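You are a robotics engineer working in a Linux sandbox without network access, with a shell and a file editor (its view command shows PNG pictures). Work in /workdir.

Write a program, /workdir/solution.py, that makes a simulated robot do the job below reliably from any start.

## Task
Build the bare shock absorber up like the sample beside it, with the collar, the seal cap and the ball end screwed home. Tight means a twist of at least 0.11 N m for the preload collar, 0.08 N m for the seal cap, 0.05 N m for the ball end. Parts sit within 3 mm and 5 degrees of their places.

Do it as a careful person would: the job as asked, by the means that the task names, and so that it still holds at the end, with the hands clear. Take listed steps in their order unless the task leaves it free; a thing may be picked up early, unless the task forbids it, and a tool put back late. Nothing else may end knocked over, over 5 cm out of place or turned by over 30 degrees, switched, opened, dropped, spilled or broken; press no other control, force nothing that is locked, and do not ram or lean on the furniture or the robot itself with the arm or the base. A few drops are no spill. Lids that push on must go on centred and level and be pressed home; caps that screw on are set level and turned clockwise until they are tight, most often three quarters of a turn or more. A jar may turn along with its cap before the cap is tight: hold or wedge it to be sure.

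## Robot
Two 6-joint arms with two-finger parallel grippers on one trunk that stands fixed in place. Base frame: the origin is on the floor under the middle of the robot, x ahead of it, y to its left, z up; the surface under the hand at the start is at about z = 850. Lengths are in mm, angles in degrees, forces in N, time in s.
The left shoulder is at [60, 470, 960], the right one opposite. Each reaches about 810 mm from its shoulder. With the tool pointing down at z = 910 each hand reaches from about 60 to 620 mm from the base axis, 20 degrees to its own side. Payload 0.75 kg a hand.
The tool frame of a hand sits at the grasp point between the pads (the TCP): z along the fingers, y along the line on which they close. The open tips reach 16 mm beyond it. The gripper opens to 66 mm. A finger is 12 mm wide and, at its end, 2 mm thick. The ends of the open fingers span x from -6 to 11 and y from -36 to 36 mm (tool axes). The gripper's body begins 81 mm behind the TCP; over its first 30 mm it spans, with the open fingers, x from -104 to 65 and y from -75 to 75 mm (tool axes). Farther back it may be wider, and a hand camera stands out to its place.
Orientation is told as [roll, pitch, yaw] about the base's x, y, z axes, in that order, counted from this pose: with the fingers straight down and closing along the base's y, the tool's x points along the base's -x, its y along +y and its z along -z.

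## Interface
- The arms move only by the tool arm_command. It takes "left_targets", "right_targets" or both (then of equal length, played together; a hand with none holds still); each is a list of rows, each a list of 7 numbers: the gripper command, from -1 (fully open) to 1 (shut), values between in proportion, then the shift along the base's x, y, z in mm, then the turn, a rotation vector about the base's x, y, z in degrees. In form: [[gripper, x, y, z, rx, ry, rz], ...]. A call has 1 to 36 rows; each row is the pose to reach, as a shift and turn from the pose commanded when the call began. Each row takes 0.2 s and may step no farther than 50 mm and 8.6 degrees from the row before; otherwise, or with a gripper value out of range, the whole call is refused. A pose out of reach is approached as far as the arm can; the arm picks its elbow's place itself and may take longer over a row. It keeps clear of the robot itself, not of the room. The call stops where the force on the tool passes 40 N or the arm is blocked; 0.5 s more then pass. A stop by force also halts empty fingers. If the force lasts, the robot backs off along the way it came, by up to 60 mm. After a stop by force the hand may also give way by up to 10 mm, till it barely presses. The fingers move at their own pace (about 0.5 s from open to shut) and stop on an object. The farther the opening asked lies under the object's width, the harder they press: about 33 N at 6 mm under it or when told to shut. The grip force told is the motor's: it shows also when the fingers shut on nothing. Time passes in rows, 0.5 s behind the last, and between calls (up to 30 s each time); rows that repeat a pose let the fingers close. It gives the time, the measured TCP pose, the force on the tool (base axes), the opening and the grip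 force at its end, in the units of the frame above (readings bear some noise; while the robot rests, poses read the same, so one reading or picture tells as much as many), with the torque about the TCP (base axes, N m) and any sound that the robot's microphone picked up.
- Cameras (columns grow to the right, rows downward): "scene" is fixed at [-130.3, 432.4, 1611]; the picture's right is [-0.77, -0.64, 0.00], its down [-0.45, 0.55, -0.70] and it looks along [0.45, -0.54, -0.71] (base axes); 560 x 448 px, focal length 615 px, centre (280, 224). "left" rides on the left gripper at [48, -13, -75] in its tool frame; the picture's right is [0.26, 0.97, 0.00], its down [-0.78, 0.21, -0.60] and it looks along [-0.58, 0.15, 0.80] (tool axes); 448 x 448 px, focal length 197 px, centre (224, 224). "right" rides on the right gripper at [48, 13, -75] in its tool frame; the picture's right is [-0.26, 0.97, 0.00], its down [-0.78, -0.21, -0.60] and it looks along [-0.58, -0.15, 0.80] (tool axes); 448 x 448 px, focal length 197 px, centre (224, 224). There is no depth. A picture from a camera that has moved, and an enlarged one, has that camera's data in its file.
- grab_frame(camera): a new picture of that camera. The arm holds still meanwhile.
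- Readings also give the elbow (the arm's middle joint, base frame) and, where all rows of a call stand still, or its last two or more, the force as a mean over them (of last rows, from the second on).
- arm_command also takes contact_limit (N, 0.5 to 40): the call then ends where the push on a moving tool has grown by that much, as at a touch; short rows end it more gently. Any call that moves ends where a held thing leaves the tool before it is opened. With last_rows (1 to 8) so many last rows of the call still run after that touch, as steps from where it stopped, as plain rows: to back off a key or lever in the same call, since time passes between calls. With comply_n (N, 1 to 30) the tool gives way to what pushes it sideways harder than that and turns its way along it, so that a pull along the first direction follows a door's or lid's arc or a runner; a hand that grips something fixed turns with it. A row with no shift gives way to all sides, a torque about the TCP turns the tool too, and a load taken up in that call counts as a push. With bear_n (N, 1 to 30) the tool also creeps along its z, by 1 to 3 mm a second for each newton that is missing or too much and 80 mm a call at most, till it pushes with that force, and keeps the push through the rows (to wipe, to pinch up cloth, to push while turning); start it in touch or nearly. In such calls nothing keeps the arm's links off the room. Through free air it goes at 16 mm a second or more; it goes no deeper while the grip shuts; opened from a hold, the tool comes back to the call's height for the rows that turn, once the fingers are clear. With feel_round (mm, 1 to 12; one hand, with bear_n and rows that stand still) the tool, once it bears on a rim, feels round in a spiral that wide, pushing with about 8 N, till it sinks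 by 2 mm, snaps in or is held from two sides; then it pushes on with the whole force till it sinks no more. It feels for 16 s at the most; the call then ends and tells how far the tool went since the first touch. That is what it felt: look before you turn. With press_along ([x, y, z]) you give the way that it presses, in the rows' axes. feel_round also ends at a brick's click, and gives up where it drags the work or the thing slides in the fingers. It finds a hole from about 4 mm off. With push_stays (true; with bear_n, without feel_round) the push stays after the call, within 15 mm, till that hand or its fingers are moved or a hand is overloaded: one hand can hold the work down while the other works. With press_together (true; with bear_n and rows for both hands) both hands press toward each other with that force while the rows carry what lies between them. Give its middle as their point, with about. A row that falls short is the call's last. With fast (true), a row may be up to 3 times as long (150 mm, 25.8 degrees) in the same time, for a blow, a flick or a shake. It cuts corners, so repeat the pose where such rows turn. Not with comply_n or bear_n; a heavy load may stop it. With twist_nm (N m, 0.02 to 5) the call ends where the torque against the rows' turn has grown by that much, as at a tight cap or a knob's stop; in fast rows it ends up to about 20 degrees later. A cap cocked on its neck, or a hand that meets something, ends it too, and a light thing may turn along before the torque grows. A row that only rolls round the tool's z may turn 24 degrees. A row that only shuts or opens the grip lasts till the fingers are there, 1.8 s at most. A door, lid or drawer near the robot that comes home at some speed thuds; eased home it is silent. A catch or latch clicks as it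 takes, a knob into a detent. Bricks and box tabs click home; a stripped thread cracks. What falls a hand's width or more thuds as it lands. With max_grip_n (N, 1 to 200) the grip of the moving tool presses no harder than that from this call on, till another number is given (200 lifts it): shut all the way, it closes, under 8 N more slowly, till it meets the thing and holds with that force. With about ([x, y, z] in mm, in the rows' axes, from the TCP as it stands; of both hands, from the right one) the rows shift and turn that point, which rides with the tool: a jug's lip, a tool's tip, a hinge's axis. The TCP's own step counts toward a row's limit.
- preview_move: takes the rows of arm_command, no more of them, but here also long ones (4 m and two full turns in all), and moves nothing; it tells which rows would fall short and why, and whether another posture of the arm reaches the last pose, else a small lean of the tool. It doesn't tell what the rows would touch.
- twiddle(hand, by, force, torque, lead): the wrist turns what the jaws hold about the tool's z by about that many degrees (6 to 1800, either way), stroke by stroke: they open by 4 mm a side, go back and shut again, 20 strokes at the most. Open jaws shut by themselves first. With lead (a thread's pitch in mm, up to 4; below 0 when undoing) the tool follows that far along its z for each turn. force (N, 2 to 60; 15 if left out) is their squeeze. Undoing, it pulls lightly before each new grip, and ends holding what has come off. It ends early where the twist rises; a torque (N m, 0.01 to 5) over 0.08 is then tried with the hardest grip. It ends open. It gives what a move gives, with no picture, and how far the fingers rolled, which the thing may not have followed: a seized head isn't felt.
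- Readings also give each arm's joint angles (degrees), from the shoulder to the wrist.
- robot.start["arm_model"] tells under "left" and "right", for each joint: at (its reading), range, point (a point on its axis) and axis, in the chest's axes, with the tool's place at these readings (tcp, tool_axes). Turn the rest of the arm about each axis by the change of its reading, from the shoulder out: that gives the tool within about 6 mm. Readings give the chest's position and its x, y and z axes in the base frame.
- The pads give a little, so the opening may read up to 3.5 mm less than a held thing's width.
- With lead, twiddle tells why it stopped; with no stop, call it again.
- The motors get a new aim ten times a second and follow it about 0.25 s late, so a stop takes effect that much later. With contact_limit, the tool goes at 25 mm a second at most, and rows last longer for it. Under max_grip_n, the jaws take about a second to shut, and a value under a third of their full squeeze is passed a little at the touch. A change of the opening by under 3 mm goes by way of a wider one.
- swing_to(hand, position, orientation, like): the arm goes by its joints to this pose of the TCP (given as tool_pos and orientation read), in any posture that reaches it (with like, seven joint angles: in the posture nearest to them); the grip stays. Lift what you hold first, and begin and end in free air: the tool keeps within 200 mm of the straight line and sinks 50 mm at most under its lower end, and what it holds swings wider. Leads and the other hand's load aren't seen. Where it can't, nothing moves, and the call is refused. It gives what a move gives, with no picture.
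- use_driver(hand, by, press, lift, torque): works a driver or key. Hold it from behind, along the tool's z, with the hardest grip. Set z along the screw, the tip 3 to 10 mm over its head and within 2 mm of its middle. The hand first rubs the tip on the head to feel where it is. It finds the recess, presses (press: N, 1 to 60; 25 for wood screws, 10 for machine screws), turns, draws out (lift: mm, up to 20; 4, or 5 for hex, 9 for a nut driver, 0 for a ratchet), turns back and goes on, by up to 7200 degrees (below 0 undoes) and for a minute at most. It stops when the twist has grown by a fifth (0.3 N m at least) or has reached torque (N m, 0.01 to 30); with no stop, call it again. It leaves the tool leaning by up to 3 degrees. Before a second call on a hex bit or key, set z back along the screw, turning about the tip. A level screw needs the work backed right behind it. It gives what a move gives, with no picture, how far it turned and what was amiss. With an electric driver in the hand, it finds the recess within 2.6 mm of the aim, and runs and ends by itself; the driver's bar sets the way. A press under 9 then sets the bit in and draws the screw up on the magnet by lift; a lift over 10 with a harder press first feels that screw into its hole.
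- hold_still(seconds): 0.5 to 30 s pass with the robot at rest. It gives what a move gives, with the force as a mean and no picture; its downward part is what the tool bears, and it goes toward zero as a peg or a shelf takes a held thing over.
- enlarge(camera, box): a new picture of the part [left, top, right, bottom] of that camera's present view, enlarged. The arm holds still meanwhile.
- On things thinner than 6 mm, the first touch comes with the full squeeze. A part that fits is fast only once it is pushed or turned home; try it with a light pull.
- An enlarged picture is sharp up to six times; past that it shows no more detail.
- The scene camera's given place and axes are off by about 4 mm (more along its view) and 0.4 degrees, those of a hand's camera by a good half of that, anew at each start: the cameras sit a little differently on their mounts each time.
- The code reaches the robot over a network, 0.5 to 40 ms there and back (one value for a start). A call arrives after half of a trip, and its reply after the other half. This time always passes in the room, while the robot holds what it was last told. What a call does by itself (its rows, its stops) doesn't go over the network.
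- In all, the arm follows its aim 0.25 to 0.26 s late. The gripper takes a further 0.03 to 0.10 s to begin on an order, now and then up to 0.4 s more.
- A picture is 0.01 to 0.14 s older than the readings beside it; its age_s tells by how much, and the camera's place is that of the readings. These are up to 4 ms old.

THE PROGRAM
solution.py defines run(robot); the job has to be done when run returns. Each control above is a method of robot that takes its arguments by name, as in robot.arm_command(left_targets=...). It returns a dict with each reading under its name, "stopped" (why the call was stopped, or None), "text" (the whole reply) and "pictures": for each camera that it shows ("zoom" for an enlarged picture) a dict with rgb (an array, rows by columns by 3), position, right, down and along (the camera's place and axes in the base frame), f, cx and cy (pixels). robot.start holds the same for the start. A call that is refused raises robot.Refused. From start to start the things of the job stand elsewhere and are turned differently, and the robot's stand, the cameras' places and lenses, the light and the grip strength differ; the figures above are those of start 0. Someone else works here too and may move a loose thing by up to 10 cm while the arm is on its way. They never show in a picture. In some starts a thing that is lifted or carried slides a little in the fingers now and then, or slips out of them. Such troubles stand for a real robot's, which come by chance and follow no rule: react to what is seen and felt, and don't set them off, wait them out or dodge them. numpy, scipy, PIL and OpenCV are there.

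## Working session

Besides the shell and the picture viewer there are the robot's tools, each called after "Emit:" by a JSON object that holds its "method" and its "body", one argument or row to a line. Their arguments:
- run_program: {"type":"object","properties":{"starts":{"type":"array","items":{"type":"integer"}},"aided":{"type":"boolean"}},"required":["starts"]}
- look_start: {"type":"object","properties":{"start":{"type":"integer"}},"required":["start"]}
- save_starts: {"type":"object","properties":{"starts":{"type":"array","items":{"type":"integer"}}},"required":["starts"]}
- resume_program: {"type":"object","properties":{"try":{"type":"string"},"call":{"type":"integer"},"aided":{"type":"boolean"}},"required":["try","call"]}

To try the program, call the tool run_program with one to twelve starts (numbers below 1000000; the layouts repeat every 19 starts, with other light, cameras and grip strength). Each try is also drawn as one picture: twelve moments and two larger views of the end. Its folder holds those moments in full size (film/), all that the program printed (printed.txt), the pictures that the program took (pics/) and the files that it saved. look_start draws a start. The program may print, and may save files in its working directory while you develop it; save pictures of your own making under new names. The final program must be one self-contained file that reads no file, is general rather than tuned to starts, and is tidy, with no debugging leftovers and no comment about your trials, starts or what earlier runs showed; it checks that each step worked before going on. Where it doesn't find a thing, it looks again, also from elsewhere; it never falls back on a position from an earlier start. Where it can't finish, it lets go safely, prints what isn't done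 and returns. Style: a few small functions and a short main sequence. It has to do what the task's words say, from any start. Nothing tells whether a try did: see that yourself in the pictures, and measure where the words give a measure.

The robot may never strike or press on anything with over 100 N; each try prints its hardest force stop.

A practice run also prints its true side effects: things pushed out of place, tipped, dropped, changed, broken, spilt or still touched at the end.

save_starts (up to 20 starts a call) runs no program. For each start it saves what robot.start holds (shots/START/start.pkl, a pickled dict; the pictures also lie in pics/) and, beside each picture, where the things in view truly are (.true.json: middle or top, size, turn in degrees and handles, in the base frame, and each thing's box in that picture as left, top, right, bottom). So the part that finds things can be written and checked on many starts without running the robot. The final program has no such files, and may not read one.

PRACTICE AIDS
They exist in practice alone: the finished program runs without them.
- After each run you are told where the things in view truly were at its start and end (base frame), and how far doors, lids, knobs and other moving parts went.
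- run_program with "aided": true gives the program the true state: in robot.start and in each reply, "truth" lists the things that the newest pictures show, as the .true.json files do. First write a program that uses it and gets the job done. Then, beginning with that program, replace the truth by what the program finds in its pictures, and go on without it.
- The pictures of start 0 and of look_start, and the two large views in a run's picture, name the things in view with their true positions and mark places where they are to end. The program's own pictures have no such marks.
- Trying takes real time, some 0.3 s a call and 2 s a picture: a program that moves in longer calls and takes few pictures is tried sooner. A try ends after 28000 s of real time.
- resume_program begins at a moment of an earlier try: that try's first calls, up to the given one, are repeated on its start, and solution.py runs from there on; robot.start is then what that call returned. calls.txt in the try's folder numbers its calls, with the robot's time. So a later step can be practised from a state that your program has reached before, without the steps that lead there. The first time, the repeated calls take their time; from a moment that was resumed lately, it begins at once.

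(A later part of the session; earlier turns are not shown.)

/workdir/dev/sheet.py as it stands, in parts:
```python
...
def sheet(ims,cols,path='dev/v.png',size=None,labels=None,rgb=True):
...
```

```bash
cd /workdir && cat src/a_geometry.py src/b_shapes.py src/c_vision.py
```

```text
"""Builds the bare shock absorber up like the sample beside it.

Lengths are in mm, angles in degrees; poses are 4 x 4 matrices. Things are
found by fitting edge models to the hand cameras' pictures, and every sighting
of the stand also calibrates the arm that took the picture.
"""
from dataclasses import dataclass

import cv2
import numpy as np
from scipy.optimize import least_squares
from scipy.spatial.transform import Rotation

inv, norm = np.linalg.inv, np.linalg.norm
UP = np.array([0.0, 0.0, 1.0])
DOWNWARD = np.diag([-1.0, 1.0, -1.0])


class Trouble(Exception):
    """A step did not work."""


# ---------------------------------------------------------------- poses

def turn(vector):
    return Rotation.from_rotvec(vector, degrees=True).as_matrix()


def turn_vector(R):
    return Rotation.from_matrix(R).as_rotvec(degrees=True)


def pose(p=(0, 0, 0), R=np.eye(3)):
    T = np.eye(4)
    T[:3, :3], T[:3, 3] = R, p
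    return T


def twist(x):
    return pose(x[:3], turn(x[3:]))


def untwist(T):
    return np.r_[T[:3, 3], turn_vector(T[:3, :3])]


def step_between(A, B):
    """Shift and turn from pose A to pose B, in the base's axes."""
    return np.r_[B[:3, 3] - A[:3, 3], turn_vector(B[:3, :3] @ A[:3, :3].T)]


def apply(T, X):
    return np.asarray(X, float) @ T[:3, :3].T + T[:3, 3]


def unit(v):
    return v / (norm(v, axis=-1, keepdims=True) + 1e-12)


def about(point, R):
    return pose(point - R @ point, R)


def raised(T, height):
    return pose(height * UP) @ T


def uprighting(axis):
    """The least turn that makes this axis point up."""
    return Rotation.align_vectors([UP], [axis])[0].as_matrix()


def tilt_of(T):
    return np.degrees(np.arccos(np.clip(T[2, 2], -1, 1)))


# ---------------------------------------------------------------- shapes
# A shape is a function from the eye's place to the edges seen from there,
# as rows of [point, tangent].

def line(a, b, n):
    a, b = np.array(a, float), np.array(b, float)
    return np.hstack([a + (b - a) * np.linspace(0.06, 0.94, n)[:, None], np.tile(unit(b - a), (n, 1))])


def circle(r, z, n, x=0.0, y=0.0):
    c, s = np.cos(np.arange(n) * 2 * np.pi / n), np.sin(np.arange(n) * 2 * np.pi / n)
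    return np.c_[x + r * c, y + r * s, np.full(n, z), -s, c, np.zeros(n)]


def flanks(low, high, n, eye, y=0.0):
    """The two outlines of an upright cone between the rims (radius, height)."""
    (r0, z0), (r1, z1), way = low, high, eye[:2] - [0, y]
    half = np.arccos(np.clip((r0 + (r1 - r0) * (eye[2] - z0) / (z1 - z0)) / norm(way), -1, 1))
    sides = [np.array([np.cos(a), np.sin(a)]) for a in np.arctan2(way[1], way[0]) + np.array([half, -half])]
    return np.vstack([line([*(r0 * u + [0, y]), z0], [*(r1 * u + [0, y]), z1], n) for u in sides])


def in_column(X, profile, y=0.0):
    r, z = np.transpose(profile)
    return np.hypot(X[..., 0], X[..., 1] - y) + 0.12 < np.interp(X[..., 2], z, r, 0, 0)


def unhidden(edges, eye, solid):
    steps = np.r_[0.6:24:0.6, 24:170:2.0][:, None]
    return edges[~solid(edges[:, None, :3] + unit(eye - edges[:, :3])[:, None] * steps).any(1)]


SAMPLE_Y, TIP_Z = 95.5, 134.4
BARE = [(12.45, 0), (12.45, 33), (10.23, 34), (10.23, 78.55), (9.06, 80.13), (5.6, 80.2), (5.6, 87.14),
        (2, 87.2), (2, 133), (1.2, TIP_Z)]
SAMPLE = [(12.45, 0), (12.45, 34), (14.1, 34.1), (14.1, 50.6), (12.3, 50.7), (12.3, 117), (14.05, 117.03),
          (14.05, 124.2), (6, 124.3), (6, 152)]


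def stand_shape(eye, mounted=()):
    """The stand, from the foot of the bare shock; the sample stands along y."""
    edges = [line([-27, y, 4.8], [27, y, 4.8], 20) for y in (-44.77, 140.28)]
    for s in (-1, 1):
        edges.append(line([s * 29.72, -41, 4.8], [s * 29.72, 136, 4.8], 60))
        for y in (-38.23, 133.74):
            edges += [circle(3.4, 4.8, 12, s * 23.13, y), circle(1.19, 5.9, 6, s * 23.13, y)]
        for y in (0, SAMPLE_Y):
            edges += [line([s * 17.59, y - 19, 21.75], [s * 17.59, y + 19, 21.75], 12),
                      line([-15, y + s * 21.62, 21.75], [15, y + s * 21.62, 21.75], 10)]
    edges += [flanks((12.45, 22), (12.45, 33), 4, eye, y) for y in (0, SAMPLE_Y)]
    edges += [circle(12.45, 32.93, 30), flanks((10.23, 48), (10.23, 78.5), 12, eye), circle(10.23, 78.55, 30),
              circle(9.06, 80.13, 30), circle(5.6, 87.14, 20), flanks((2.02, 88), (2.02, 124), 14, eye),
              circle(1.22, TIP_Z, 10), flanks((6, 124), (6, 134), 4, eye, SAMPLE_Y)]
    edges += [circle(14.06, z, 32, y=SAMPLE_Y) for z in (43.52, 117.03, 124.2)]

    def solid(X):
        blocks = (X[..., 2] < 21.75) & (abs(X[..., 0]) < 17.4) & (abs(abs(X[..., 1] - SAMPLE_Y / 2) - SAMPLE_Y / 2) < 21.4)
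        parts = [in_column(X - part.seat * UP, part.profile) for part in mounted]
        return np.any([blocks, in_column(X, BARE), in_column(X, SAMPLE, SAMPLE_Y), *parts], axis=0)
    return unhidden(np.vstack(edges), eye, solid)


TIPS = 18.1


def finger_edges(width):
    edges = []
    for s in (-1, 1):
        y = s * width / 2
        edges += [line([8.15, y, TIPS], [-1.59, y, TIPS], 12), line([-1.59, y, TIPS], [-13.53, y + s * 3.33, -14], 20),
                  line([8.15, y + s * 2.06, TIPS], [12.65, y + s * 11.6, -4], 20)]
    return np.vstack(edges)


def in_fingers(X, width):
    x, out, back = X[..., 0], abs(X[..., 1]) - width / 2, TIPS + 0.5 - X[..., 2]
    return ((back > 0) & (out > -0.4) & (out < 2.6 + 0.5 * back)
            & (x > -2.2 - 0.33 * back) & (x < np.minimum(8.8 + 0.3 * back, 26)))


@dataclass(frozen=True)
class Part:
    """A part with its origin in the middle of its underside."""
    name: str
    profile: tuple      # outline as (radius, height), from the bottom up
    rims: tuple         # edges that show, as (radius, height)
    seat: float         # height of its underside on the finished shock
    tips: float         # height of the fingertips on it when it is held
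    tight: float = 0.0  # twist that it is screwed to, in N m

    @property
    def radius(self):
        return max(r for r, _ in self.profile)

    @property
    def height(self):
        return self.profile[-1][1]

    def shape(self, eye):
        edges = [circle(r, z, int(14 + 3 * r)) for r, z in self.rims]
        edges += [flanks(a, b, int(2 + (b[1] - a[1]) / 2), eye)
                  for a, b in zip(self.profile, self.profile[1:]) if b[1] - a[1] > 3]
        return unhidden(np.vstack(edges), eye, lambda X: in_column(X, self.profile))


COLLAR = Part("preload collar", ((14.3, 0), (14.3, 9.2)), ((14.3, 0), (14.3, 9.2), (10.3, 9.2)), 34.2, 2.5, 0.11)
SPACER = Part("spacer ring", ((14.05, 0), (14.05, 7.2), (13.6, 7.6)), ((14.05, 0.3), (13.7, 7.6), (10.6, 7.6)), 43.4, 2.5)
CAP = Part("seal cap", ((9.7, 0), (9.7, 9.5), (8.8, 11.4)), ((9.7, 0), (8.8, 11.4), (2.6, 11.4)), 80.1, 2.5, 0.08)
BUMP = Part("bump stop", ((6.85, 0), (7, 5.7), (5, 10.8)), ((6.85, 0), (5, 10.8), (2.4, 10.8)), 91.5, 2.0)
SPRING = Part("shock spring", ((12.4, 0), (12.4, 65)), ((12.4, 0), (12.4, 65)), 51.0, 42.0)
CUP = Part("spring cup", ((10, 0), (10, 4.5), (14.05, 4.6), (14.05, 11.7)), ((14.05, 4.6), (14.05, 11.7), (2.6, 11.7)), 112.5, 3.5)
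BALL = Part("ball end", ((6, 0), (6, 12), (7.4, 21), (4, 28)), ((6, 0),), 124.2, 5.0, 0.05)
PARTS = (COLLAR, SPACER, CAP, BUMP, SPRING, CUP, BALL)


# ---------------------------------------------------------------- fitting shapes to pictures
# T is the pose of the shape in the camera's frame.

def camera_pose(pic):
    return pose(pic["position"], turn(turn_vector(np.c_[pic["right"], pic["down"], pic["along"]])))


def project(pic, X):
    return X[..., :2] / np.maximum(X[..., 2:], 1.0) * pic["f"] + [pic["cx"], pic["cy"]]


def smooth(pic):
    if "smooth" not in pic:
        pic["smooth"] = cv2.GaussianBlur(pic["rgb"].astype(np.float32), (0, 0), 0.8)
    return pic["smooth"]


def in_picture(pic, T, edges):
    """The edge points that show in the picture, their pixels, and the edges' normals there."""
    X = apply(T, edges[:, :3])
    uv = project(pic, X)
    along = unit(project(pic, apply(T, edges[:, :3] + 0.1 * edges[:, 3:])) - uv)
    shown = ((uv > 3) & (uv < np.array(pic["rgb"].shape[1::-1]) - 3)).all(1)
    if "hides" in pic:
        shown &= ~pic["hides"](X)
    return edges[shown, :3], uv[shown], along[shown][:, ::-1] * [-1, 1]


def edge_distances(pic):
    """For twelve directions, every pixel's distance to the nearest edge of that direction."""
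    if "distances" not in pic:
        gx, gy = cv2.Sobel(smooth(pic), -1, 1, 0), cv2.Sobel(smooth(pic), -1, 0, 1)
        edge = cv2.Canny(gx.astype(np.int16), gy.astype(np.int16), 35, 70, L2gradient=True) > 0
        angle = 0.5 * np.arctan2(2 * (gx * gy).sum(2), (gx * gx - gy * gy).sum(2))
        masks = [~edge | (abs(np.sin(angle - k * np.pi / 12)) > 0.3) for k in range(12)]
        maps = [cv2.distanceTransform(np.uint8(mask), cv2.DIST_L2, 3) for mask in masks]
        pic["distances"] = np.pad(maps, ((0, 0), (1, 1), (1, 1)), constant_values=99)
    return pic["distances"]


def search_pose(pic, shape, T, across, depth, tilt):
    """Coarse search round T by evolving a crowd of guesses; the arguments are the doubts in T."""
    X, _, normals = (a[::max(1, len(a) // 160)] for a in in_picture(pic, T, shape(inv(T)[:3, 3])))
    if len(X) < 10:
        return T
    bins = np.round(np.arctan2(normals[:, 1], normals[:, 0]) / np.pi * 12).astype(int) % 12
    maps, rng, middle = edge_distances(pic), np.random.default_rng(0), apply(T, X.mean(0))
    spokes = (apply(T, X) - middle).astype(np.float32)
    doubt = np.array([across, across, depth, tilt, tilt, tilt], float)
    guesses = rng.normal(size=(10000, 6)) * doubt
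    for heat in 0.82 ** np.arange(14):
        R = turn(guesses[:, 3:]).astype(np.float32)
        centres = (middle + guesses[:, :3] * [1, 1, 0] + guesses[:, 2:3] * unit(middle)).astype(np.float32)
        uv = project(pic, spokes @ R.transpose(0, 2, 1) + centres[:, None]).astype(int) + 1
        uv = np.clip(uv, 0, np.array(maps.shape[:0:-1]) - 1)
        near = max(2.0, 0.3 * across * heat * pic["f"] / middle[2])
        cost = np.minimum(maps[bins, uv[..., 1], uv[..., 0]] / near, 1).mean(1) + 0.003 * ((guesses / doubt) ** 2).sum(1)
        best = np.argsort(cost)[:60]
        a, b, c = guesses[rng.choice(best, (3, 1200))]
        noise = rng.normal(size=a.shape) * doubt * heat * [0.1, 0.1, 0.2, 0.2, 0.2, 0.2]
        guesses = np.vstack([guesses[best], a + 0.4 * (b - c) + noise])
    return pose(centres[best[0]], turn(guesses[0, 3:])) @ pose(-middle) @ T


def nearest_edges(pic, uv, normals, reach):
    """Offset along each normal to the best edge nearby, and that edge's strength."""
    s = np.arange(-reach - 1, reach + 1.01, 0.5)
    P, aside = uv[:, None] + s[:, None] * normals[:, None] - 0.5, normals[:, None, ::-1] * [-1, 1]
    profile = np.mean([cv2.remap(smooth(pic), (P + k * aside).astype(np.float32), None, cv2.INTER_CUBIC,
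                                 borderMode=cv2.BORDER_REPLICATE) for k in (-1.5, 0, 1.5)], axis=0)
    slope = norm(profile[:, 2:] - profile[:, :-2], axis=2)
    a, b, c, s = slope[:, :-2], slope[:, 1:-1], slope[:, 2:], s[2:-2]
    score = np.sqrt(b) * (b >= a) * (b >= c) * np.exp(-(s / reach) ** 2)
    k = np.arange(len(uv)), score.argmax(1)
    return s[k[1]] + 0.25 * (a - c)[k] / np.minimum((a - 2 * b + c)[k], -1e-6), b[k] * (score[k] > 0)


def edge_equations(pic, T, edges, reach):
    """Linear equations in a twist of T that bring the edges onto the picture's, in units of the tolerance."""
    X, uv, normals = in_picture(pic, T, edges)
    if len(X) < 3:
        return np.zeros((0, 7)), 0
    C = apply(T, X)
    reach = max(1.8, reach * pic["f"] / np.median(C[:, 2]))
    offsets, strength = nearest_edges(pic, uv, normals, reach)
    slopes = (np.c_[normals, -(normals * C[:, :2]).sum(1) / C[:, 2]] * pic["f"] / C[:, 2:]) @ T[:3, :3]
    return np.c_[slopes, np.radians(np.cross(X, slopes)), offsets][strength > 3] / (0.3 * reach), len(X)


def fit_edges(pics, shape, T, expected=None, doubt=(20, 20, 20, 5, 5, 5), reaches=(2, 1.5, 1, 0.7, 0.5, 0.4, 0.3)):
    """Refines T. Gives it with the share of the edges that were found, and its information matrix."""
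    expected, prior = T if expected is None else expected, np.diag(1 / np.square(doubt))
    for reach in reaches:
        edges = shape(inv(T)[:3, 3])
        equations, counts = zip(*[edge_equations(pic, T, edges, reach) for pic in pics])
        A, r = np.vstack(equations)[:, :6], np.vstack(equations)[:, 6]
        x, pull = np.zeros(6), prior @ untwist(inv(T) @ expected)
        for _ in range(6):
            weighted = A.T * 0.5 / (1 + (r - A @ x) ** 2) ** 2
            x = np.linalg.solve(weighted @ A + prior, weighted @ r + pull)
        T = T @ twist(x)
    return T, (abs(r - A @ x) < 1.1).sum() / max(sum(counts), 25), weighted @ A
```

```bash
cd /workdir && cat src/d_arm.py src/z_dev.py src/exp1.py src/run.py
```

```text
# ---------------------------------------------------------------- an arm

JOINTS = [0, 1, 3, 4, 5, 6]
FRICTION = np.array([0.2, 0.5, 0.5, 0.1, 0.14, 0.3])   # how far each joint trails its command
CALIBRATION_DOUBT = np.array([1.5, 0.6, 0.8, 3, 1.5, 2, 15, 15, 3, 0.5, 0.5, 0.5, 0.25, 0.25, 0.25])
MODEL_NOISE = np.diag(np.square([0.6, 0.6, 0.6, 0.1, 0.1, 0.1]))
FULL_WIDTH = 66.0


class Arm:
    """One arm with its hand and camera. Poses are true poses: readings corrected by the calibration."""

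    def __init__(self, robot, side):
        self.robot, self.side, self.reading = robot, side, robot.start
        model = robot.start["arm_model"][side]
        chest = pose(robot.start["chest position"], np.transpose(robot.start["chest axes"]))
        self.zero, self.limits = np.array(model["at"])[JOINTS], np.array(model["range"])[JOINTS]
        self.points = apply(chest, model["point"])[JOINTS]
        self.axes = unit(np.array(model["axis"]) @ chest[:3, :3].T)[JOINTS]
        self.first = chest @ pose(model["tcp"], turn(turn_vector(np.transpose(model["tool_axes"]))))
        self.shoulder = self.points[1]
        self.mount = inv(self.first) @ camera_pose(robot.start["pictures"][side])
        self.calibration = np.zeros(15)   # joint offsets, shift of the base, twist of the camera
        self.fix = np.eye(4)              # what the last sighting showed beyond the calibration
        self.sightings = []
        self.lag = np.zeros(6)
        self.opening = FULL_WIDTH
        self.held, self.grip = None, np.eye(4)   # a held part, and its pose in the tool's frame

    # kinematics

    def forward(self, q):
        """The tool's pose at joint angles q, and its change with them."""
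        T, axes, points = np.eye(4), [], []
        for axis, point, R in zip(self.axes, self.points, turn(self.axes * (q - self.zero)[:, None])):
            axes.append(T[:3, :3] @ axis)
            points.append(apply(T, point))
            T = T @ about(point, R)
        T = T @ self.first
        return T, np.c_[np.radians(np.cross(axes, T[:3, 3] - points)), axes].T

    def inverse(self, T, q):
        """Joint angles near q for the uncorrected pose T, and by how much they miss it."""
        for _ in range(40):
            now, J = self.forward(q)
            miss = step_between(now, T)
            if norm(miss) < 0.01:
                break
            step = np.linalg.solve(J.T @ J + 1e-3 * np.eye(6), J.T @ miss)
            q = q + step * min(1, 25 / abs(step).max())
            q[2] = max(q[2], 14)
        return q, norm(miss)

    def angles_for(self, T, near=None):
        """The joint readings at which the tool truly has the pose T, or None if it is out of reach."""
        offsets, T = self.calibration[:6], pose(-self.calibration[6:9]) @ inv(self.fix) @ T
        if near is None:
            way, first = T[:2, 3] - self.shoulder[:2], self.first[:2, 3] - self.shoulder[:2]
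            swing = np.degrees(np.arctan2(way[1], way[0]) - np.arctan2(first[1], first[0])) * self.axes[0, 2]
            near = np.array([self.zero[0] + swing, 15, 80, 0, 85, 0])
            near[5] = np.clip(untwist(inv(self.forward(near)[0]) @ T)[5] * np.sign(self.axes[5] @ self.first[:3, 2]), -170, 170)
        q, miss = self.inverse(T, near + offsets)
        q = q - offsets
        inside = (q > self.limits[:, 0] + 3).all() and (q < self.limits[:, 1] - 3).all()
        return q if miss < 0.3 and inside else None

    def read(self, name):
        return np.array(self.reading[f"{self.side}_{name}"])

    def angles(self):
        """The joint angles, made finer by the reading of the tool's place."""
        q = self.read("joint angles")[JOINTS]
        T, J = self.forward(q)
        return q + J[:3].T @ np.linalg.solve(J[:3] @ J[:3].T + np.eye(3), self.read("tool_pos") - T[:3, 3])

    def calibrated(self, q, calibration):
        return pose(calibration[6:9]) @ self.forward(q + calibration[:6])[0]

    def tool(self):
        return self.fix @ self.calibrated(self.angles(), self.calibration)

    def lens(self):
        return twist(self.calibration[9:]) @ self.mount

    def camera(self):
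        return self.tool() @ self.lens()

    # motion

    def play(self, path, rest=1, **options):
        """Goes through these joint angles, each joint's command leading by its friction."""
        before, lag, commands = self.angles(), self.lag, []
        start = before + lag
        for a, b in zip([before, *path], path):
            lag = np.where(abs(b - a) > 0.02, np.sign(b - a) * FRICTION, lag)
            commands.append(b + lag)
        origin = self.forward(start)[0]
        rows = [[1 - 2 * self.opening / FULL_WIDTH, *step_between(origin, self.forward(q)[0])] for q in commands]
        self.reading = self.robot.arm_command(**{f"{self.side}_targets": rows + rows[-1:] * rest}, **options)
        self.lag = np.clip(commands[-1] - self.angles(), -FRICTION, FRICTION)
        return self.reading["stopped"]

    def move(self, goal, pace=30, **options):
        """Goes straight to the pose, pace mm a row. Gives the reason if it was stopped."""
        q0, T0, q1 = self.angles(), self.tool(), self.angles_for(goal)
        if q1 is None:
            raise Trouble(f"the {self.side} arm does not reach {goal[:3, 3].round()}")
        way = goal[:3, 3] - T0[:3, 3]
        turning = max(norm(step_between(T0, goal)[3:]), abs((q1 - q0)[5]) - abs((q1 - q0)[0]))
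        n, path = int(max(norm(way) / pace, turning / 5)) + 1, []
        for t in np.arange(1, n + 1) / n:
            t = t - 0.25 * np.sin(2 * np.pi * t) / (2 * np.pi)
            near = q0 + t * (q1 - q0)
            R = (self.fix @ self.calibrated(near, self.calibration))[:3, :3]
            q = self.angles_for(pose(T0[:3, 3] + t * way, R), near)
            path.append(near if q is None else q)
        for piece in np.array_split(path, (n + 23) // 24):
            stopped = self.play(list(piece), **options)
            if stopped:
                return stopped

    def nudge(self, shift, lever):
        """Shifts the point at lever (tool frame) sideways with the wrist alone, which is the finest."""
        q = self.angles()
        T, J = self.forward(q + self.calibration[:6])
        J = J[:3, 3:] + np.radians(np.cross(J[3:, 3:].T, T[:3, :3] @ lever)).T, J[5, 3:]
        q[3:] += np.linalg.solve(np.vstack([J[0][:2], J[1]]), [*shift[:2], 0])
        self.play([q])

    def settle(self, goal, within=0.3, height_within=0.8, lever=(0, 0, TIPS)):
        """Comes to rest with the point at lever where it is in the goal."""
        for k in range(12):
            miss = apply(goal, lever) - apply(self.tool(), lever)
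            askew = norm(step_between(self.tool(), goal)[3:])
            if k < 6 and (abs(miss[2]) > height_within or norm(miss[:2]) > 2.5 or askew > 1.2):
                self.move(goal)
            elif norm(miss[:2]) > within:
                self.nudge(miss, np.array(lever))
            else:
                break
        return miss

    def set_opening(self, opening, **options):
        self.opening = float(np.clip(opening, 0, FULL_WIDTH))
        rows = [[1 - 2 * self.opening / FULL_WIDTH, 0, 0, 0, 0, 0, 0]] * 2
        self.reading = self.robot.arm_command(**{f"{self.side}_targets": rows}, **options)
        return float(self.read("width"))

    # sight

    def look(self, points, margin=12, hidden_by_part=False):
        """A picture enlarged to show these points. It knows what the hand hides in it."""
        uv = project(self.robot.start["pictures"][self.side], apply(inv(self.camera()), points))
        low, high = np.clip(uv.min(0) - margin, 0, 448), np.clip(uv.max(0) + margin, 0, 448)
        size = int(np.clip((high - low).max(), 75, 448))
        left, top = (int(a) for a in np.clip((low + high - size) / 2, 0, 448 - size))
        if size > 420:
            pic = self.robot.grab_frame(camera=self.side)["pictures"][self.side]
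        else:
            pic = self.robot.enlarge(camera=self.side, box=[left, top, left + size, top + size])["pictures"]["zoom"]
        lens, width, part, grip = self.lens(), self.read("width"), self.held if hidden_by_part else None, self.grip

        def hides(X):
            rays = unit(X)[:, None] * np.minimum(np.arange(30, 190, 1.5), norm(X, axis=1)[:, None] - 1)[..., None]
            hidden = in_fingers(apply(lens, rays), width)
            if part:
                hidden |= in_column(apply(inv(grip) @ lens, rays), [(part.radius + 1.5, -1), (part.radius + 1.5, part.height + 1)])
            return hidden.any(1)
        return dict(pic, hides=hides)

    def find_fingers(self):
        """Finds from the fingertips how the camera really sits on the hand."""
        edges, given = finger_edges(self.read("width")), inv(self.mount)
        pic = self.look(apply(self.tool(), edges[:, :3]))
        del pic["hides"]
        T = search_pose(pic, lambda eye: edges, given, 2.5, 2.5, 0.05)
        T, share, _ = fit_edges([pic], lambda eye: edges, T, given, (3, 3, 3, 0.05, 0.05, 0.05))
        trace("fingers", self, pic, T, lambda eye: edges, share, untwist(inv(given) @ T))
        if share > 0.6:
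            self.mount = inv(T)
        return share > 0.6

    def calibrate(self, anchor, seen, information):
        """Takes in that the pose anchor was seen at seen in the camera's frame."""
        noise = inv(information + 1e-3 * np.eye(6))
        self.sightings.append((self.angles(), seen, np.linalg.cholesky(inv(noise + MODEL_NOISE)).T))

        def miss(x, q, seen):
            return untwist(inv(anchor) @ self.calibrated(q, x) @ twist(x[9:]) @ self.mount @ seen)

        def misses(x):
            return np.concatenate([weight @ miss(x, q, seen) for q, seen, weight in self.sightings] + [x / CALIBRATION_DOUBT])
        self.calibration = least_squares(misses, self.calibration, loss="soft_l1", f_scale=2, max_nfev=8).x
        rest = MODEL_NOISE @ inv(MODEL_NOISE + noise) @ miss(self.calibration, self.angles(), seen)
        self.fix = anchor @ inv(twist(rest)) @ inv(anchor)


import pickle, time
np.set_printoptions(precision=2, suppress=True, linewidth=200)
TRACE=[]
def draw(pic, T, shape, col=(0,255,0), im=None):
    im = pic['rgb'].copy() if im is None else im
    for u, v in in_picture(pic, T, shape(inv(T)[:3, 3]))[1]: im[int(v):int(v)+2, int(u)] = col
    return im
def trace(tag, arm, pic, T, shape, share, *more):
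    n=len(TRACE); TRACE.append(tag)
    print(f'[{n}] t={arm.reading["clock"]:.0f} {tag} {arm.side[0]} share {share:.2f}', *more)
    cv2.imwrite(f't{n:03d}.jpg', draw(pic,T,shape)[:,:,::-1],[cv2.IMWRITE_JPEG_QUALITY,88])
    pickle.dump(dict(tag=tag,side=arm.side,T=T,lens=arm.lens(),tool=arm.tool(),width=float(arm.read('width')),grip=arm.grip,held=arm.held and arm.held.name,share=share,pic={k:v for k,v in pic.items() if k not in('hides','smooth','distances')}),open(f't{n:03d}.pkl','wb'))
def truth(r,name):
    return next((t for t in r.get('truth',[]) if t['name']==name),None)
def tell(arm,name=None,tag=''):
    r=arm.reading; t=truth(r,name) if name else None
    print(tag,'tool',arm.tool()[:3,3],'tilt %.1f'%(180-tilt_of(arm.tool())),'F',arm.read('force'),'M',arm.read('wrist_torque'),'w',arm.read('width'),arm.read('grip_force'),'stop',r['stopped'],(t['centre'],t['yaw'],t['tilt']) if t else '',
      [l for l in r['text'].split('\n') if not l.startswith(('left_','right_','clock','chest','left joints','right joints'))])
ROUGH={0:(325,31),2:(325,130),9:(370,79),15:(320,-272),17:(374,-20)}
def hand_pose(p,yaw,lean=(0,0,0)): return pose(p,turn(lean)@turn(yaw*UP)@DOWNWARD)
def sight_stand(arm,S,mounted=(),doubt=(4,4,1)):
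    shape=lambda eye:stand_shape(eye,mounted)
    pic=arm.look(apply(S,[[-32,-47,0],[32,-47,0],[-32,142,0],[32,142,0],[0,0,140],[0,95,150]]),hidden_by_part=True)
    E=inv(arm.camera())@S; T=search_pose(pic,shape,E,*doubt); T,share,H=fit_edges([pic],shape,T)
    trace('stand',arm,pic,T,shape,share,untwist(inv(E@pose(134*UP))@T@pose(134*UP)))
    if share>.5:
        A=np.eye(6); A[:3,3:]=np.radians(134*np.array([[0,-1,0],[1,0,0],[0,0,0]]))
        arm.calibrate(S@pose(134*UP),T@pose(134*UP),A.T@H@A)
def see_part(arm,part,P,doubt):
    pic=arm.look(apply(P,np.vstack([circle(part.radius+2*doubt,z,8) for z in (0,part.height)])[:,:3]),4)
    E=inv(arm.camera())@P; T=search_pose(pic,part.shape,E,doubt,2,.5); T,share,H=fit_edges([pic],part.shape,T,None,(5,5,2,.5,.5,.1))
    trace('table '+part.name,arm,pic,T,part.shape,share,untwist(inv(E)@T)); return arm.camera()@T
def see_held(arm,part):
    pic=arm.look(apply(arm.tool()@arm.grip,np.vstack([circle(part.radius+2,z,8) for z in (0,part.height)])[:,:3]),4)
    E=inv(arm.lens())@arm.grip; T=search_pose(pic,part.shape,E,1.5,1.5,2); T,share,H=fit_edges([pic],part.shape,T,E,(3,3,3,4,4,.1),(1,.7,.5,.4,.3,.2,.2))
    arm.grip=arm.lens()@T; trace('held '+part.name,arm,pic,T,part.shape,share,untwist(inv(E)@T),'grip',arm.grip[:3,3],arm.grip[:3,2]*57.3)
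def prepare(robot,side,S):
    arm=Arm(robot,side); B=S[:3,3]
    arm.move(hand_pose(B+[-20,50,260],0)); arm.find_fingers()
    sight_stand(arm,S,doubt=(18,10,3))
    for d,yaw in (([-10,0,190],-55),([-20,60,190],50),([0,20,170],0)):
        arm.move(hand_pose(B+d,yaw)); sight_stand(arm,S)
    print('cal',arm.calibration); return arm
def pick(arm,part,P,yaw=0):
    T=hand_pose(P[:3,3]+(part.tips+TIPS)*UP,yaw); high=1030-T[2,3]
    arm.move(raised(arm.tool(),1030-arm.tool()[2,3])); arm.move(raised(T,high)); arm.opening=2*part.radius+22
    arm.move(raised(T,part.height-part.tips+25)); P=see_part(arm,part,P,5)
    T=hand_pose(P[:3,3]+(part.tips+TIPS)*UP,yaw)
    arm.move(raised(T,5),10); print('miss',arm.settle(T)); tell(arm,part.name,'at part')
    arm.set_opening(0); tell(arm,part.name,'shut'); arm.held,arm.grip=part,inv(arm.tool())@pose(P[:3,3],turn(yaw*UP))
    arm.move(raised(T,30),10); see_held(arm,part); tell(arm,part.name,'lifted')
    arm.move(raised(T,high))
def over(arm,S,z,yaw):
    R=turn(yaw*UP)@DOWNWARD; R=uprighting(R@arm.grip[:3,2])@R
    return pose(S[:3,3]+z*UP-R@arm.grip[:3,3],R)
def run(robot):
    S=pose([*ROUGH[9],850]); arm=prepare(robot,'left',S); part=COLLAR
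    pick(arm,part,pose([*truth(robot.start,part.name)['centre'][:2],850]),-70)
    arm.move(over(arm,S,150,0)); sight_stand(arm,S); see_held(arm,part)
    arm.move(over(arm,S,110,0),10); arm.move(over(arm,S,86,0),5); print(arm.settle(over(arm,S,83,0))); sight_stand(arm,S); print(arm.settle(over(arm,S,82,0)))
    for z in (76,70,60,52,48,44,40):
        arm.move(over(arm,S,z,0),2); tell(arm,part.name,f'z{z} {(arm.tool()@arm.grip)[:3,3]-S[:3,3]}')
    see_held(arm,part); robot.enlarge(camera='scene',box=[265,255,355,345])
```

Emit:
{"method": "run_program", "body": {
  "starts": [9],
  "aided": true
}}

```text
start 9: the program ran to its end; ended at 67 s after 54 calls; force stops 0; side effects: sh collar is still touched; picture: runs/007_start9/film.png
truly, at the start (base frame, mm): bump stop middle [397.0, 284.0, 855.0], turned -76.0 degrees; spacer ring middle [484.0, 315.0, 854.0], turned 92.0 degrees; shock spring middle [283.0, 75.0, 882.0], turned 12.0 degrees; spring cup middle [349.0, 255.0, 856.0], turned 106.0 degrees; preload collar middle [475.0, 200.0, 854.0], turned -85.0 degrees; seal cap middle [438.0, 96.0, 856.0], turned -163.0 degrees; ball end middle [296.0, 145.0, 864.0], turned 4.0 degrees; transmitter power switch middle [607.0, 317.0, 1042.0], slid to 0.0 (shut 0.0, open 8.0); steering wheel middle [566.0, 256.0, 1002.0], turned to 0.0 degrees (shut 0.0, open 35.0); steering trim knob middle [607.0, 268.0, 1043.0], turned to -0.0 degrees (shut -90.0, open 90.0); throttle trigger middle [610.0, 309.0, 951.0], turned to -0.0 degrees (shut 0.0, open 24.0); radio transmitter middle [610.0, 282.0, 966.0], turned -90.0 degrees; charging lead plug middle [565.0, 577.0, 853.0], turned 0.0 degrees; red charging lead middle [623.0, 485.0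, 853.0]; black charging lead middle [626.0, 492.0, 854.0]; yellow-ringed spare front wheel middle [560.0, 150.0, 867.0], turned -90.0 degrees
truly, at the end (base frame, mm): bump stop middle [397.0, 284.0, 855.0], turned -76.0 degrees; spacer ring middle [484.0, 315.0, 854.0], turned 92.0 degrees; shock spring middle [283.0, 75.0, 882.0], turned 12.0 degrees; spring cup middle [349.0, 255.0, 856.0], turned 106.0 degrees; preload collar middle [375.0, 80.0, 892.0], turned -14.0 degrees; seal cap middle [438.0, 96.0, 856.0], turned -163.0 degrees; yellow-ringed spare front wheel middle [560.0, 150.0, 867.0], turned -90.0 degrees; steering wheel middle [566.0, 256.0, 1002.0], turned to 0.0 degrees (shut 0.0, open 35.0); truer arbor middle [633.0, -20.0, 920.0], turned to -0.0 degrees (shut 0.0, open 360.0); truing lever middle [626.0, 3.0, 1005.0], turned to -0.0 degrees (shut 0.0, open 28.0); tyre truer middle [650.0, -20.0, 910.0], turned -90.0 degrees; radio transmitter middle [610.0, 282.0, 966.0], turned -90.0 degrees; steering trim knob middle [607.0, 268.0, 1043.0], turned to -0.0 degrees (shut -90.0, open 90.0); throttle trigger middle [610.0, 309.0, 951.0], turned to -0.0 degrees (shut 0.0, open 24.0); transmitter power switch middle [607.0, 317.0, 1042.0], slid to 0.0 (shut 0.0, open 8.0); white-ringed spare front wheel middle [750.0, 160.0, 867.0], turned -90.0 degrees
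truly, parts that move: transmitter power switch slides from 0 (shut) to 8 (open) mm: 0 at the start, 0 to 0 on the way, 0 at the end; steering wheel turns from 0 (shut) to 35 (open) degrees: 0 at the start, 0 to 0 on the way, 0 at the end; steering trim knob turns from -90 (shut) to 90 (open) degrees: -0 at the start, -0 to -0 on the way, -0 at the end; throttle trigger turns from 0 (shut) to 24 (open) degrees: -0 at the start, -0 to -0 on the way, -0 at the end; truing lever turns from 0 (shut) to 28 (open) degrees: -0 at the start, -0 to -0 on the way, -0 at the end; truer arbor turns from 0 (shut) to 360 (open) degrees: -0 at the start, -0 to -0 on the way, -0 at the end; truer switch slides from 0 (shut) to 12 (open) mm: 0 at the start, 0 to 0 on the way, 0 at the end
are 0.84 [-0.78 -2.16  1.16 -1.16  0.09  0.15]
[3] t=12 stand l share 0.85 [ 0.3   0.23  0.16 -0.13  0.07 -0.  ]
[4] t=15 stand l share 0.85 [-0.21 -0.45 -0.11  0.01  0.04  0.  ]
cal [  1.62   0.06  -0.23  -4.67  -1.52  -2.08 -10.34  -5.69   0.37   0.2   -0.05  -0.04   0.09  -0.09   0.03]
[5] t=22 table preload collar l share 0.57 [-5.26 -2.27  1.17 -0.75 -0.64  0.1 ]
miss [ 0.12 -0.03 -0.36]
at part tool [469.65 197.67 872.13] tilt 0.3 F [-2.   0.9 -2.5] M [-0.03  0.07 -0.1 ] w 51.0 0.1 stop None ([475.0, 200.0, 854.0], -85.0, 0) []
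shut tool [470.23 197.44 872.44] tilt 0.2 F [-0.4 -0.5  0.2] M [ 0.05  0.07 -0.07] w 28.0 22.9 stop None ([475.0, 199.0, 855.0], -85.0, 0) []
[6] t=31 held preload collar l share 0.41 [ 0.21  0.19  0.34 -0.24 -0.32 -0.  ] grip [ 0.16 -0.21 20.94] [  0.49   0.33 -57.3 ]
lifted tool [470.07 197.45 897.99] tilt 0.4 F [-0.1 -0.7 -4.6] M [ 0.01 -0.11 -0.08] w 28.0 23.0 stop None ([475.0, 199.0, 880.0], -85.0, 0) []
[7] t=37 stand l share 0.85 [ 0.04  0.11  0.28 -0.01 -0.01  0.01]
[8] t=37 held preload collar l share 0.42 [ 0.31  0.17  0.33  1.62 -1.83 -0.  ] grip [-0.14 -0.04 20.61] [  2.32  -1.29 -57.24]
[ 0.06 -0.02  0.49]
[9] t=45 stand l share 0.80 [-0.21 -0.39  0.33  0.04 -0.   -0.04]
[-0.41  0.62  0.39]
z76 [-0.31  0.54 76.  ] tool [370.44  79.94 946.59] tilt 2.7 F [ 5.7 -5.3  2.1] M [ 0.04  0.03 -0.08] w 28.0 23.6 stop None ([375.0, 80.0, 929.0], -15.0, 2) []
z70 [-0.37 -0.4  69.24] tool [370.28  79.13 939.83] tilt 2.6 F [ 4.7 -5.3  1.9] M [0.06 0.1  0.02] w 28.0 23.0 stop None ([375.0, 80.0, 922.0], -15.0, 2) []
z60 [-0.71 -0.03 58.95] tool [369.92  79.51 929.55] tilt 2.6 F [ 0.1 -1.2  2.6] M [ 0.05  0.01 -0.03] w 28.0 22.8 stop None ([375.0, 80.0, 912.0], -15.0, 2) []
z52 [-0.58 -0.02 50.54] tool [370.08  79.49 921.13] tilt 2.6 F [ 1.6 -1.8  2.5] M [ 0.07  0.   -0.05] w 28.0 22.7 stop None ([375.0, 80.0, 904.0], -15.0, 2) []
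z48 [-0.55  0.03 45.63] tool [370.14  79.49 916.22] tilt 2.6 F [ 1.1 -1.   3.1] M [ 0.02  0.   -0.07] w 28.0 22.8 stop None ([375.0, 80.0, 898.0], -15.0, 2) []
z44 [-0.88 -0.14 42.91] tool [369.81  79.38 913.5 ] tilt 2.7 F [ 2.8 -2.9  3.2] M [ 0.07 -0.02 -0.13] w 28.0 23.1 stop None ([375.0, 80.0, 896.0], -15.0, 2) []
z40 [-0.51 -0.26 38.82] tool [370.18  79.26 909.42] tilt 2.7 F [ 2.7 -4.6  6.5] M [ 0.26 -0.17  0.04] w 28.0 23.3 stop None ([375.0, 80.0, 892.0], -14.0, 0) []
[10] t=67 held preload collar l share 0.40 [ 0.24  0.04 -0.38  1.33  0.14 -0.  ] grip [-0.4   0.01 20.98] [  2.17  -2.62 -57.2 ]
```

```bash
cd /workdir && ls runs/007_start9 runs/007_start9/pics && head -5 runs/007_start9/printed.txt && cat dev/sheet.py && python3 -c "
import sys; sys.path.insert(0,'dev')
from sheet import sheet
import cv2,glob
fs=[f'runs/007_start9/t{n:03d}.jpg' for n in (0,5,6,7,8,9,10)]
ims=[cv2.imread(f)[:,:,::-1] for f in fs]+[cv2.imread(sorted(glob.glob('runs/007_start9/pics/*.png'))[-1])[:,:,::-1]]
sheet(ims,4,size=448)
"
```

```text
runs/007_start9:
calls.txt
film
film.png
pics
printed.txt
solution.py
t000.jpg
t000.pkl
t001.jpg
t001.pkl
t002.jpg
t002.pkl
t003.jpg
t003.pkl
t004.jpg
t004.pkl
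t005.jpg
t005.pkl
t006.jpg
t006.pkl
t007.jpg
t007.pkl
t008.jpg
t008.pkl
t009.jpg
t009.pkl
t010.jpg
t010.pkl

runs/007_start9/pics:
000_left.json
000_left.png
000_right.json
000_right.png
000_scene.json
000_scene.png
002_zoom.json
002_zoom.png
003_zoom.json
003_zoom.png
006_zoom.json
006_zoom.png
009_zoom.json
009_zoom.png
011_zoom.json
011_zoom.png
016_zoom.json
016_zoom.png
027_zoom.json
027_zoom.png
031_zoom.json
031_zoom.png
032_zoom.json
032_zoom.png
040_zoom.json
040_zoom.png
064_zoom.json
064_zoom.png
065_zoom.json
065_zoom.png
[0] t=3 fingers l share 0.99 [-1.32  0.77  0.74  0.    0.    0.01]
[1] t=3 stand l share 0.87 [-3.33  6.58 -2.81 -1.49  4.56  2.46]
[2] t=6 stand l share 0.84 [-0.78 -2.16  1.16 -1.16  0.09  0.15]
[3] t=12 stand l share 0.85 [ 0.3   0.23  0.16 -0.13  0.07 -0.  ]
[4] t=15 stand l share 0.85 [-0.21 -0.45 -0.11  0.01  0.04  0.  ]
import cv2,numpy as np
def sheet(ims,cols,path='dev/v.png',size=None,labels=None,rgb=True):
    out=[]
    for i,im in enumerate(ims):
        im=np.ascontiguousarray(im[:,:,::-1] if rgb else im)
        h,w=size or ims[0].shape[:2]
        if im.shape[:2]!=(h,w):
            k=min(h/im.shape[0],w/im.shape[1]); im=cv2.resize(im,(int(im.shape[1]*k),int(im.shape[0]*k)),interpolation=cv2.INTER_AREA if k<1 else cv2.INTER_CUBIC)
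            c=np.zeros((h,w,3),np.uint8); c[:im.shape[0],:im.shape[1]]=im; im=c
        cv2.putText(im,str(labels[i] if labels else i),(3,14),0,0.5,(0,255,0),1); out.append(im)
    while len(out)%cols: out.append(np.zeros_like(out[0]))
    cv2.imwrite(path,np.vstack([np.hstack(out[i:i+cols]) for i in range(0,len(out),cols)]))Traceback (most recent call last):
  File "<string>", line 7, in <module>
    sheet(ims,4,size=448)
    ~~~~~^^^^^^^^^^^^^^^^
  File "/workdir/dev/sheet.py", line 6, in sheet
    h,w=size or ims[0].shape[:2]
    ^^^
TypeError: cannot unpack non-iterable int object
```

View /workdir/dev/v.png

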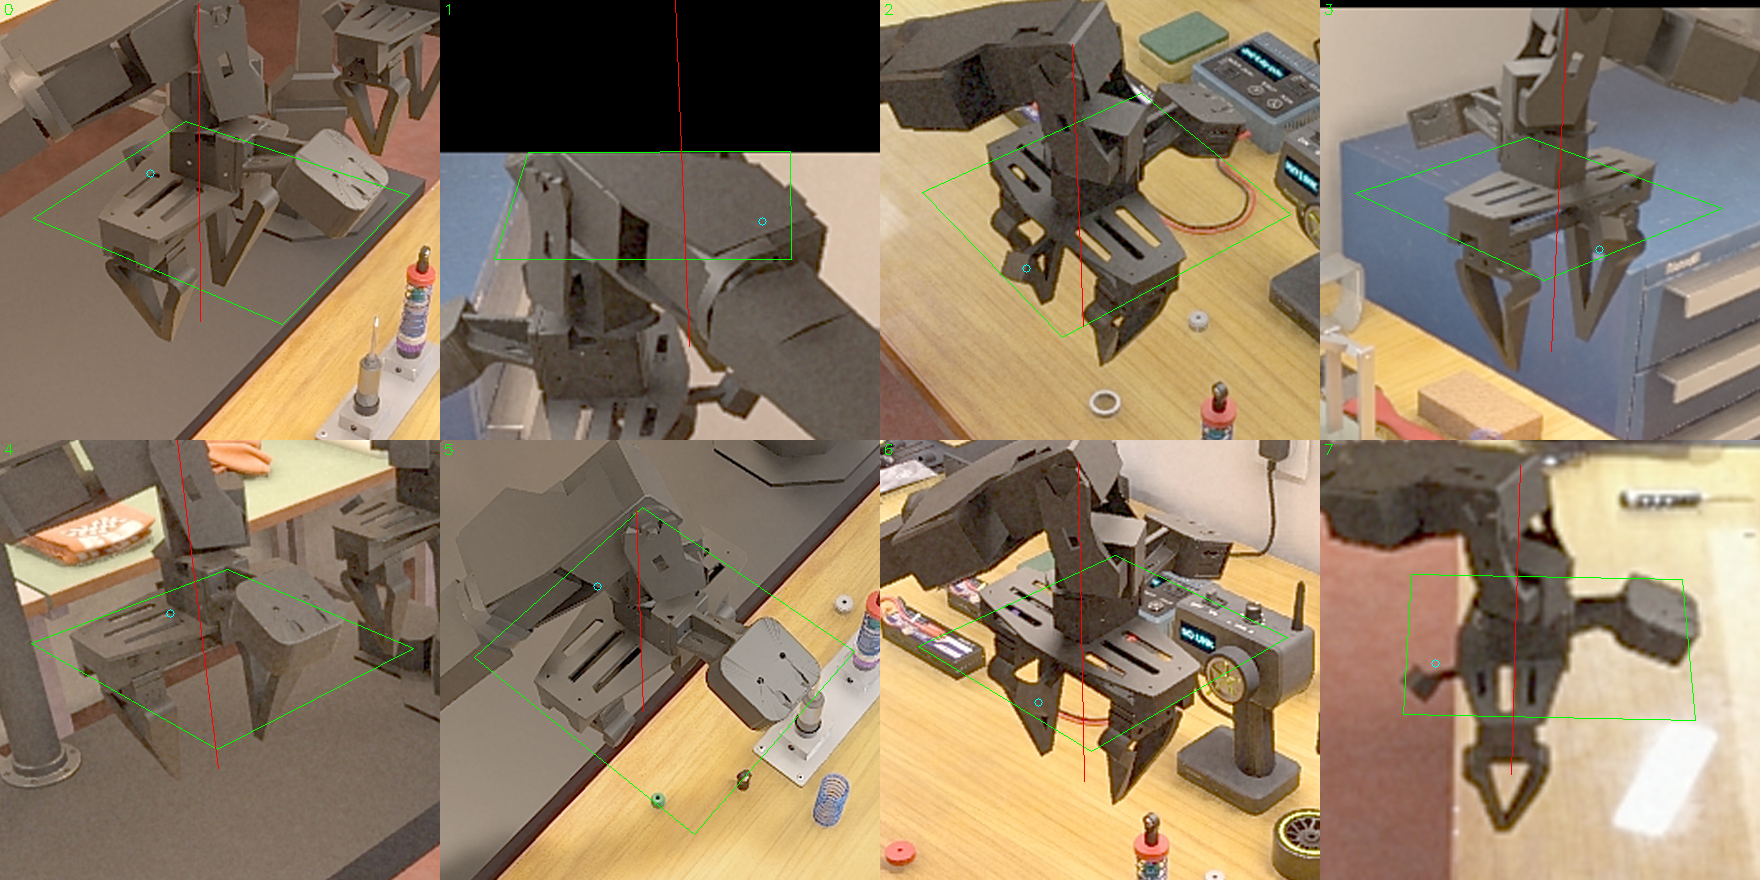

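```bash
cd /workdir && cat > dev/show.py <<'E'
import sys,glob,cv2
sys.path.insert(0,'/workdir/dev')
from sheet import sheet
# usage: show.py rundir cols size item...   item: N -> tNNN.jpg ; pN -> pics/N_*.png ; last
d,cols,size=sys.argv[1],int(sys.argv[2]),int(sys.argv[3]); fs=[]
d=glob.glob('/workdir/runs/'+d+'*')[0]
for a in sys.argv[4:]:
    if a=='last': fs.append(sorted(glob.glob(d+'/pics/*.png'))[-1])
    elif a[0]=='l': fs.append(sorted(glob.glob(d+'/pics/*.png'))[-int(a[1:])])
    elif a[0]=='p': fs.append(glob.glob(d+'/pics/%03d_*.png'%int(a[1:]))[0])
    elif a[0]=='f': fs.append(d+'/'+a[1:])
    else: fs.append(d+'/t%03d.jpg'%int(a))
sheet([cv2.imread(f) for f in fs],cols,path='/workdir/dev/v.png',size=(size,size),labels=sys.argv[4:],rgb=False)
E
python3 dev/show.py 007 4 448 0 5 6 7 8 9 10 last
```

```text
(no output)
```

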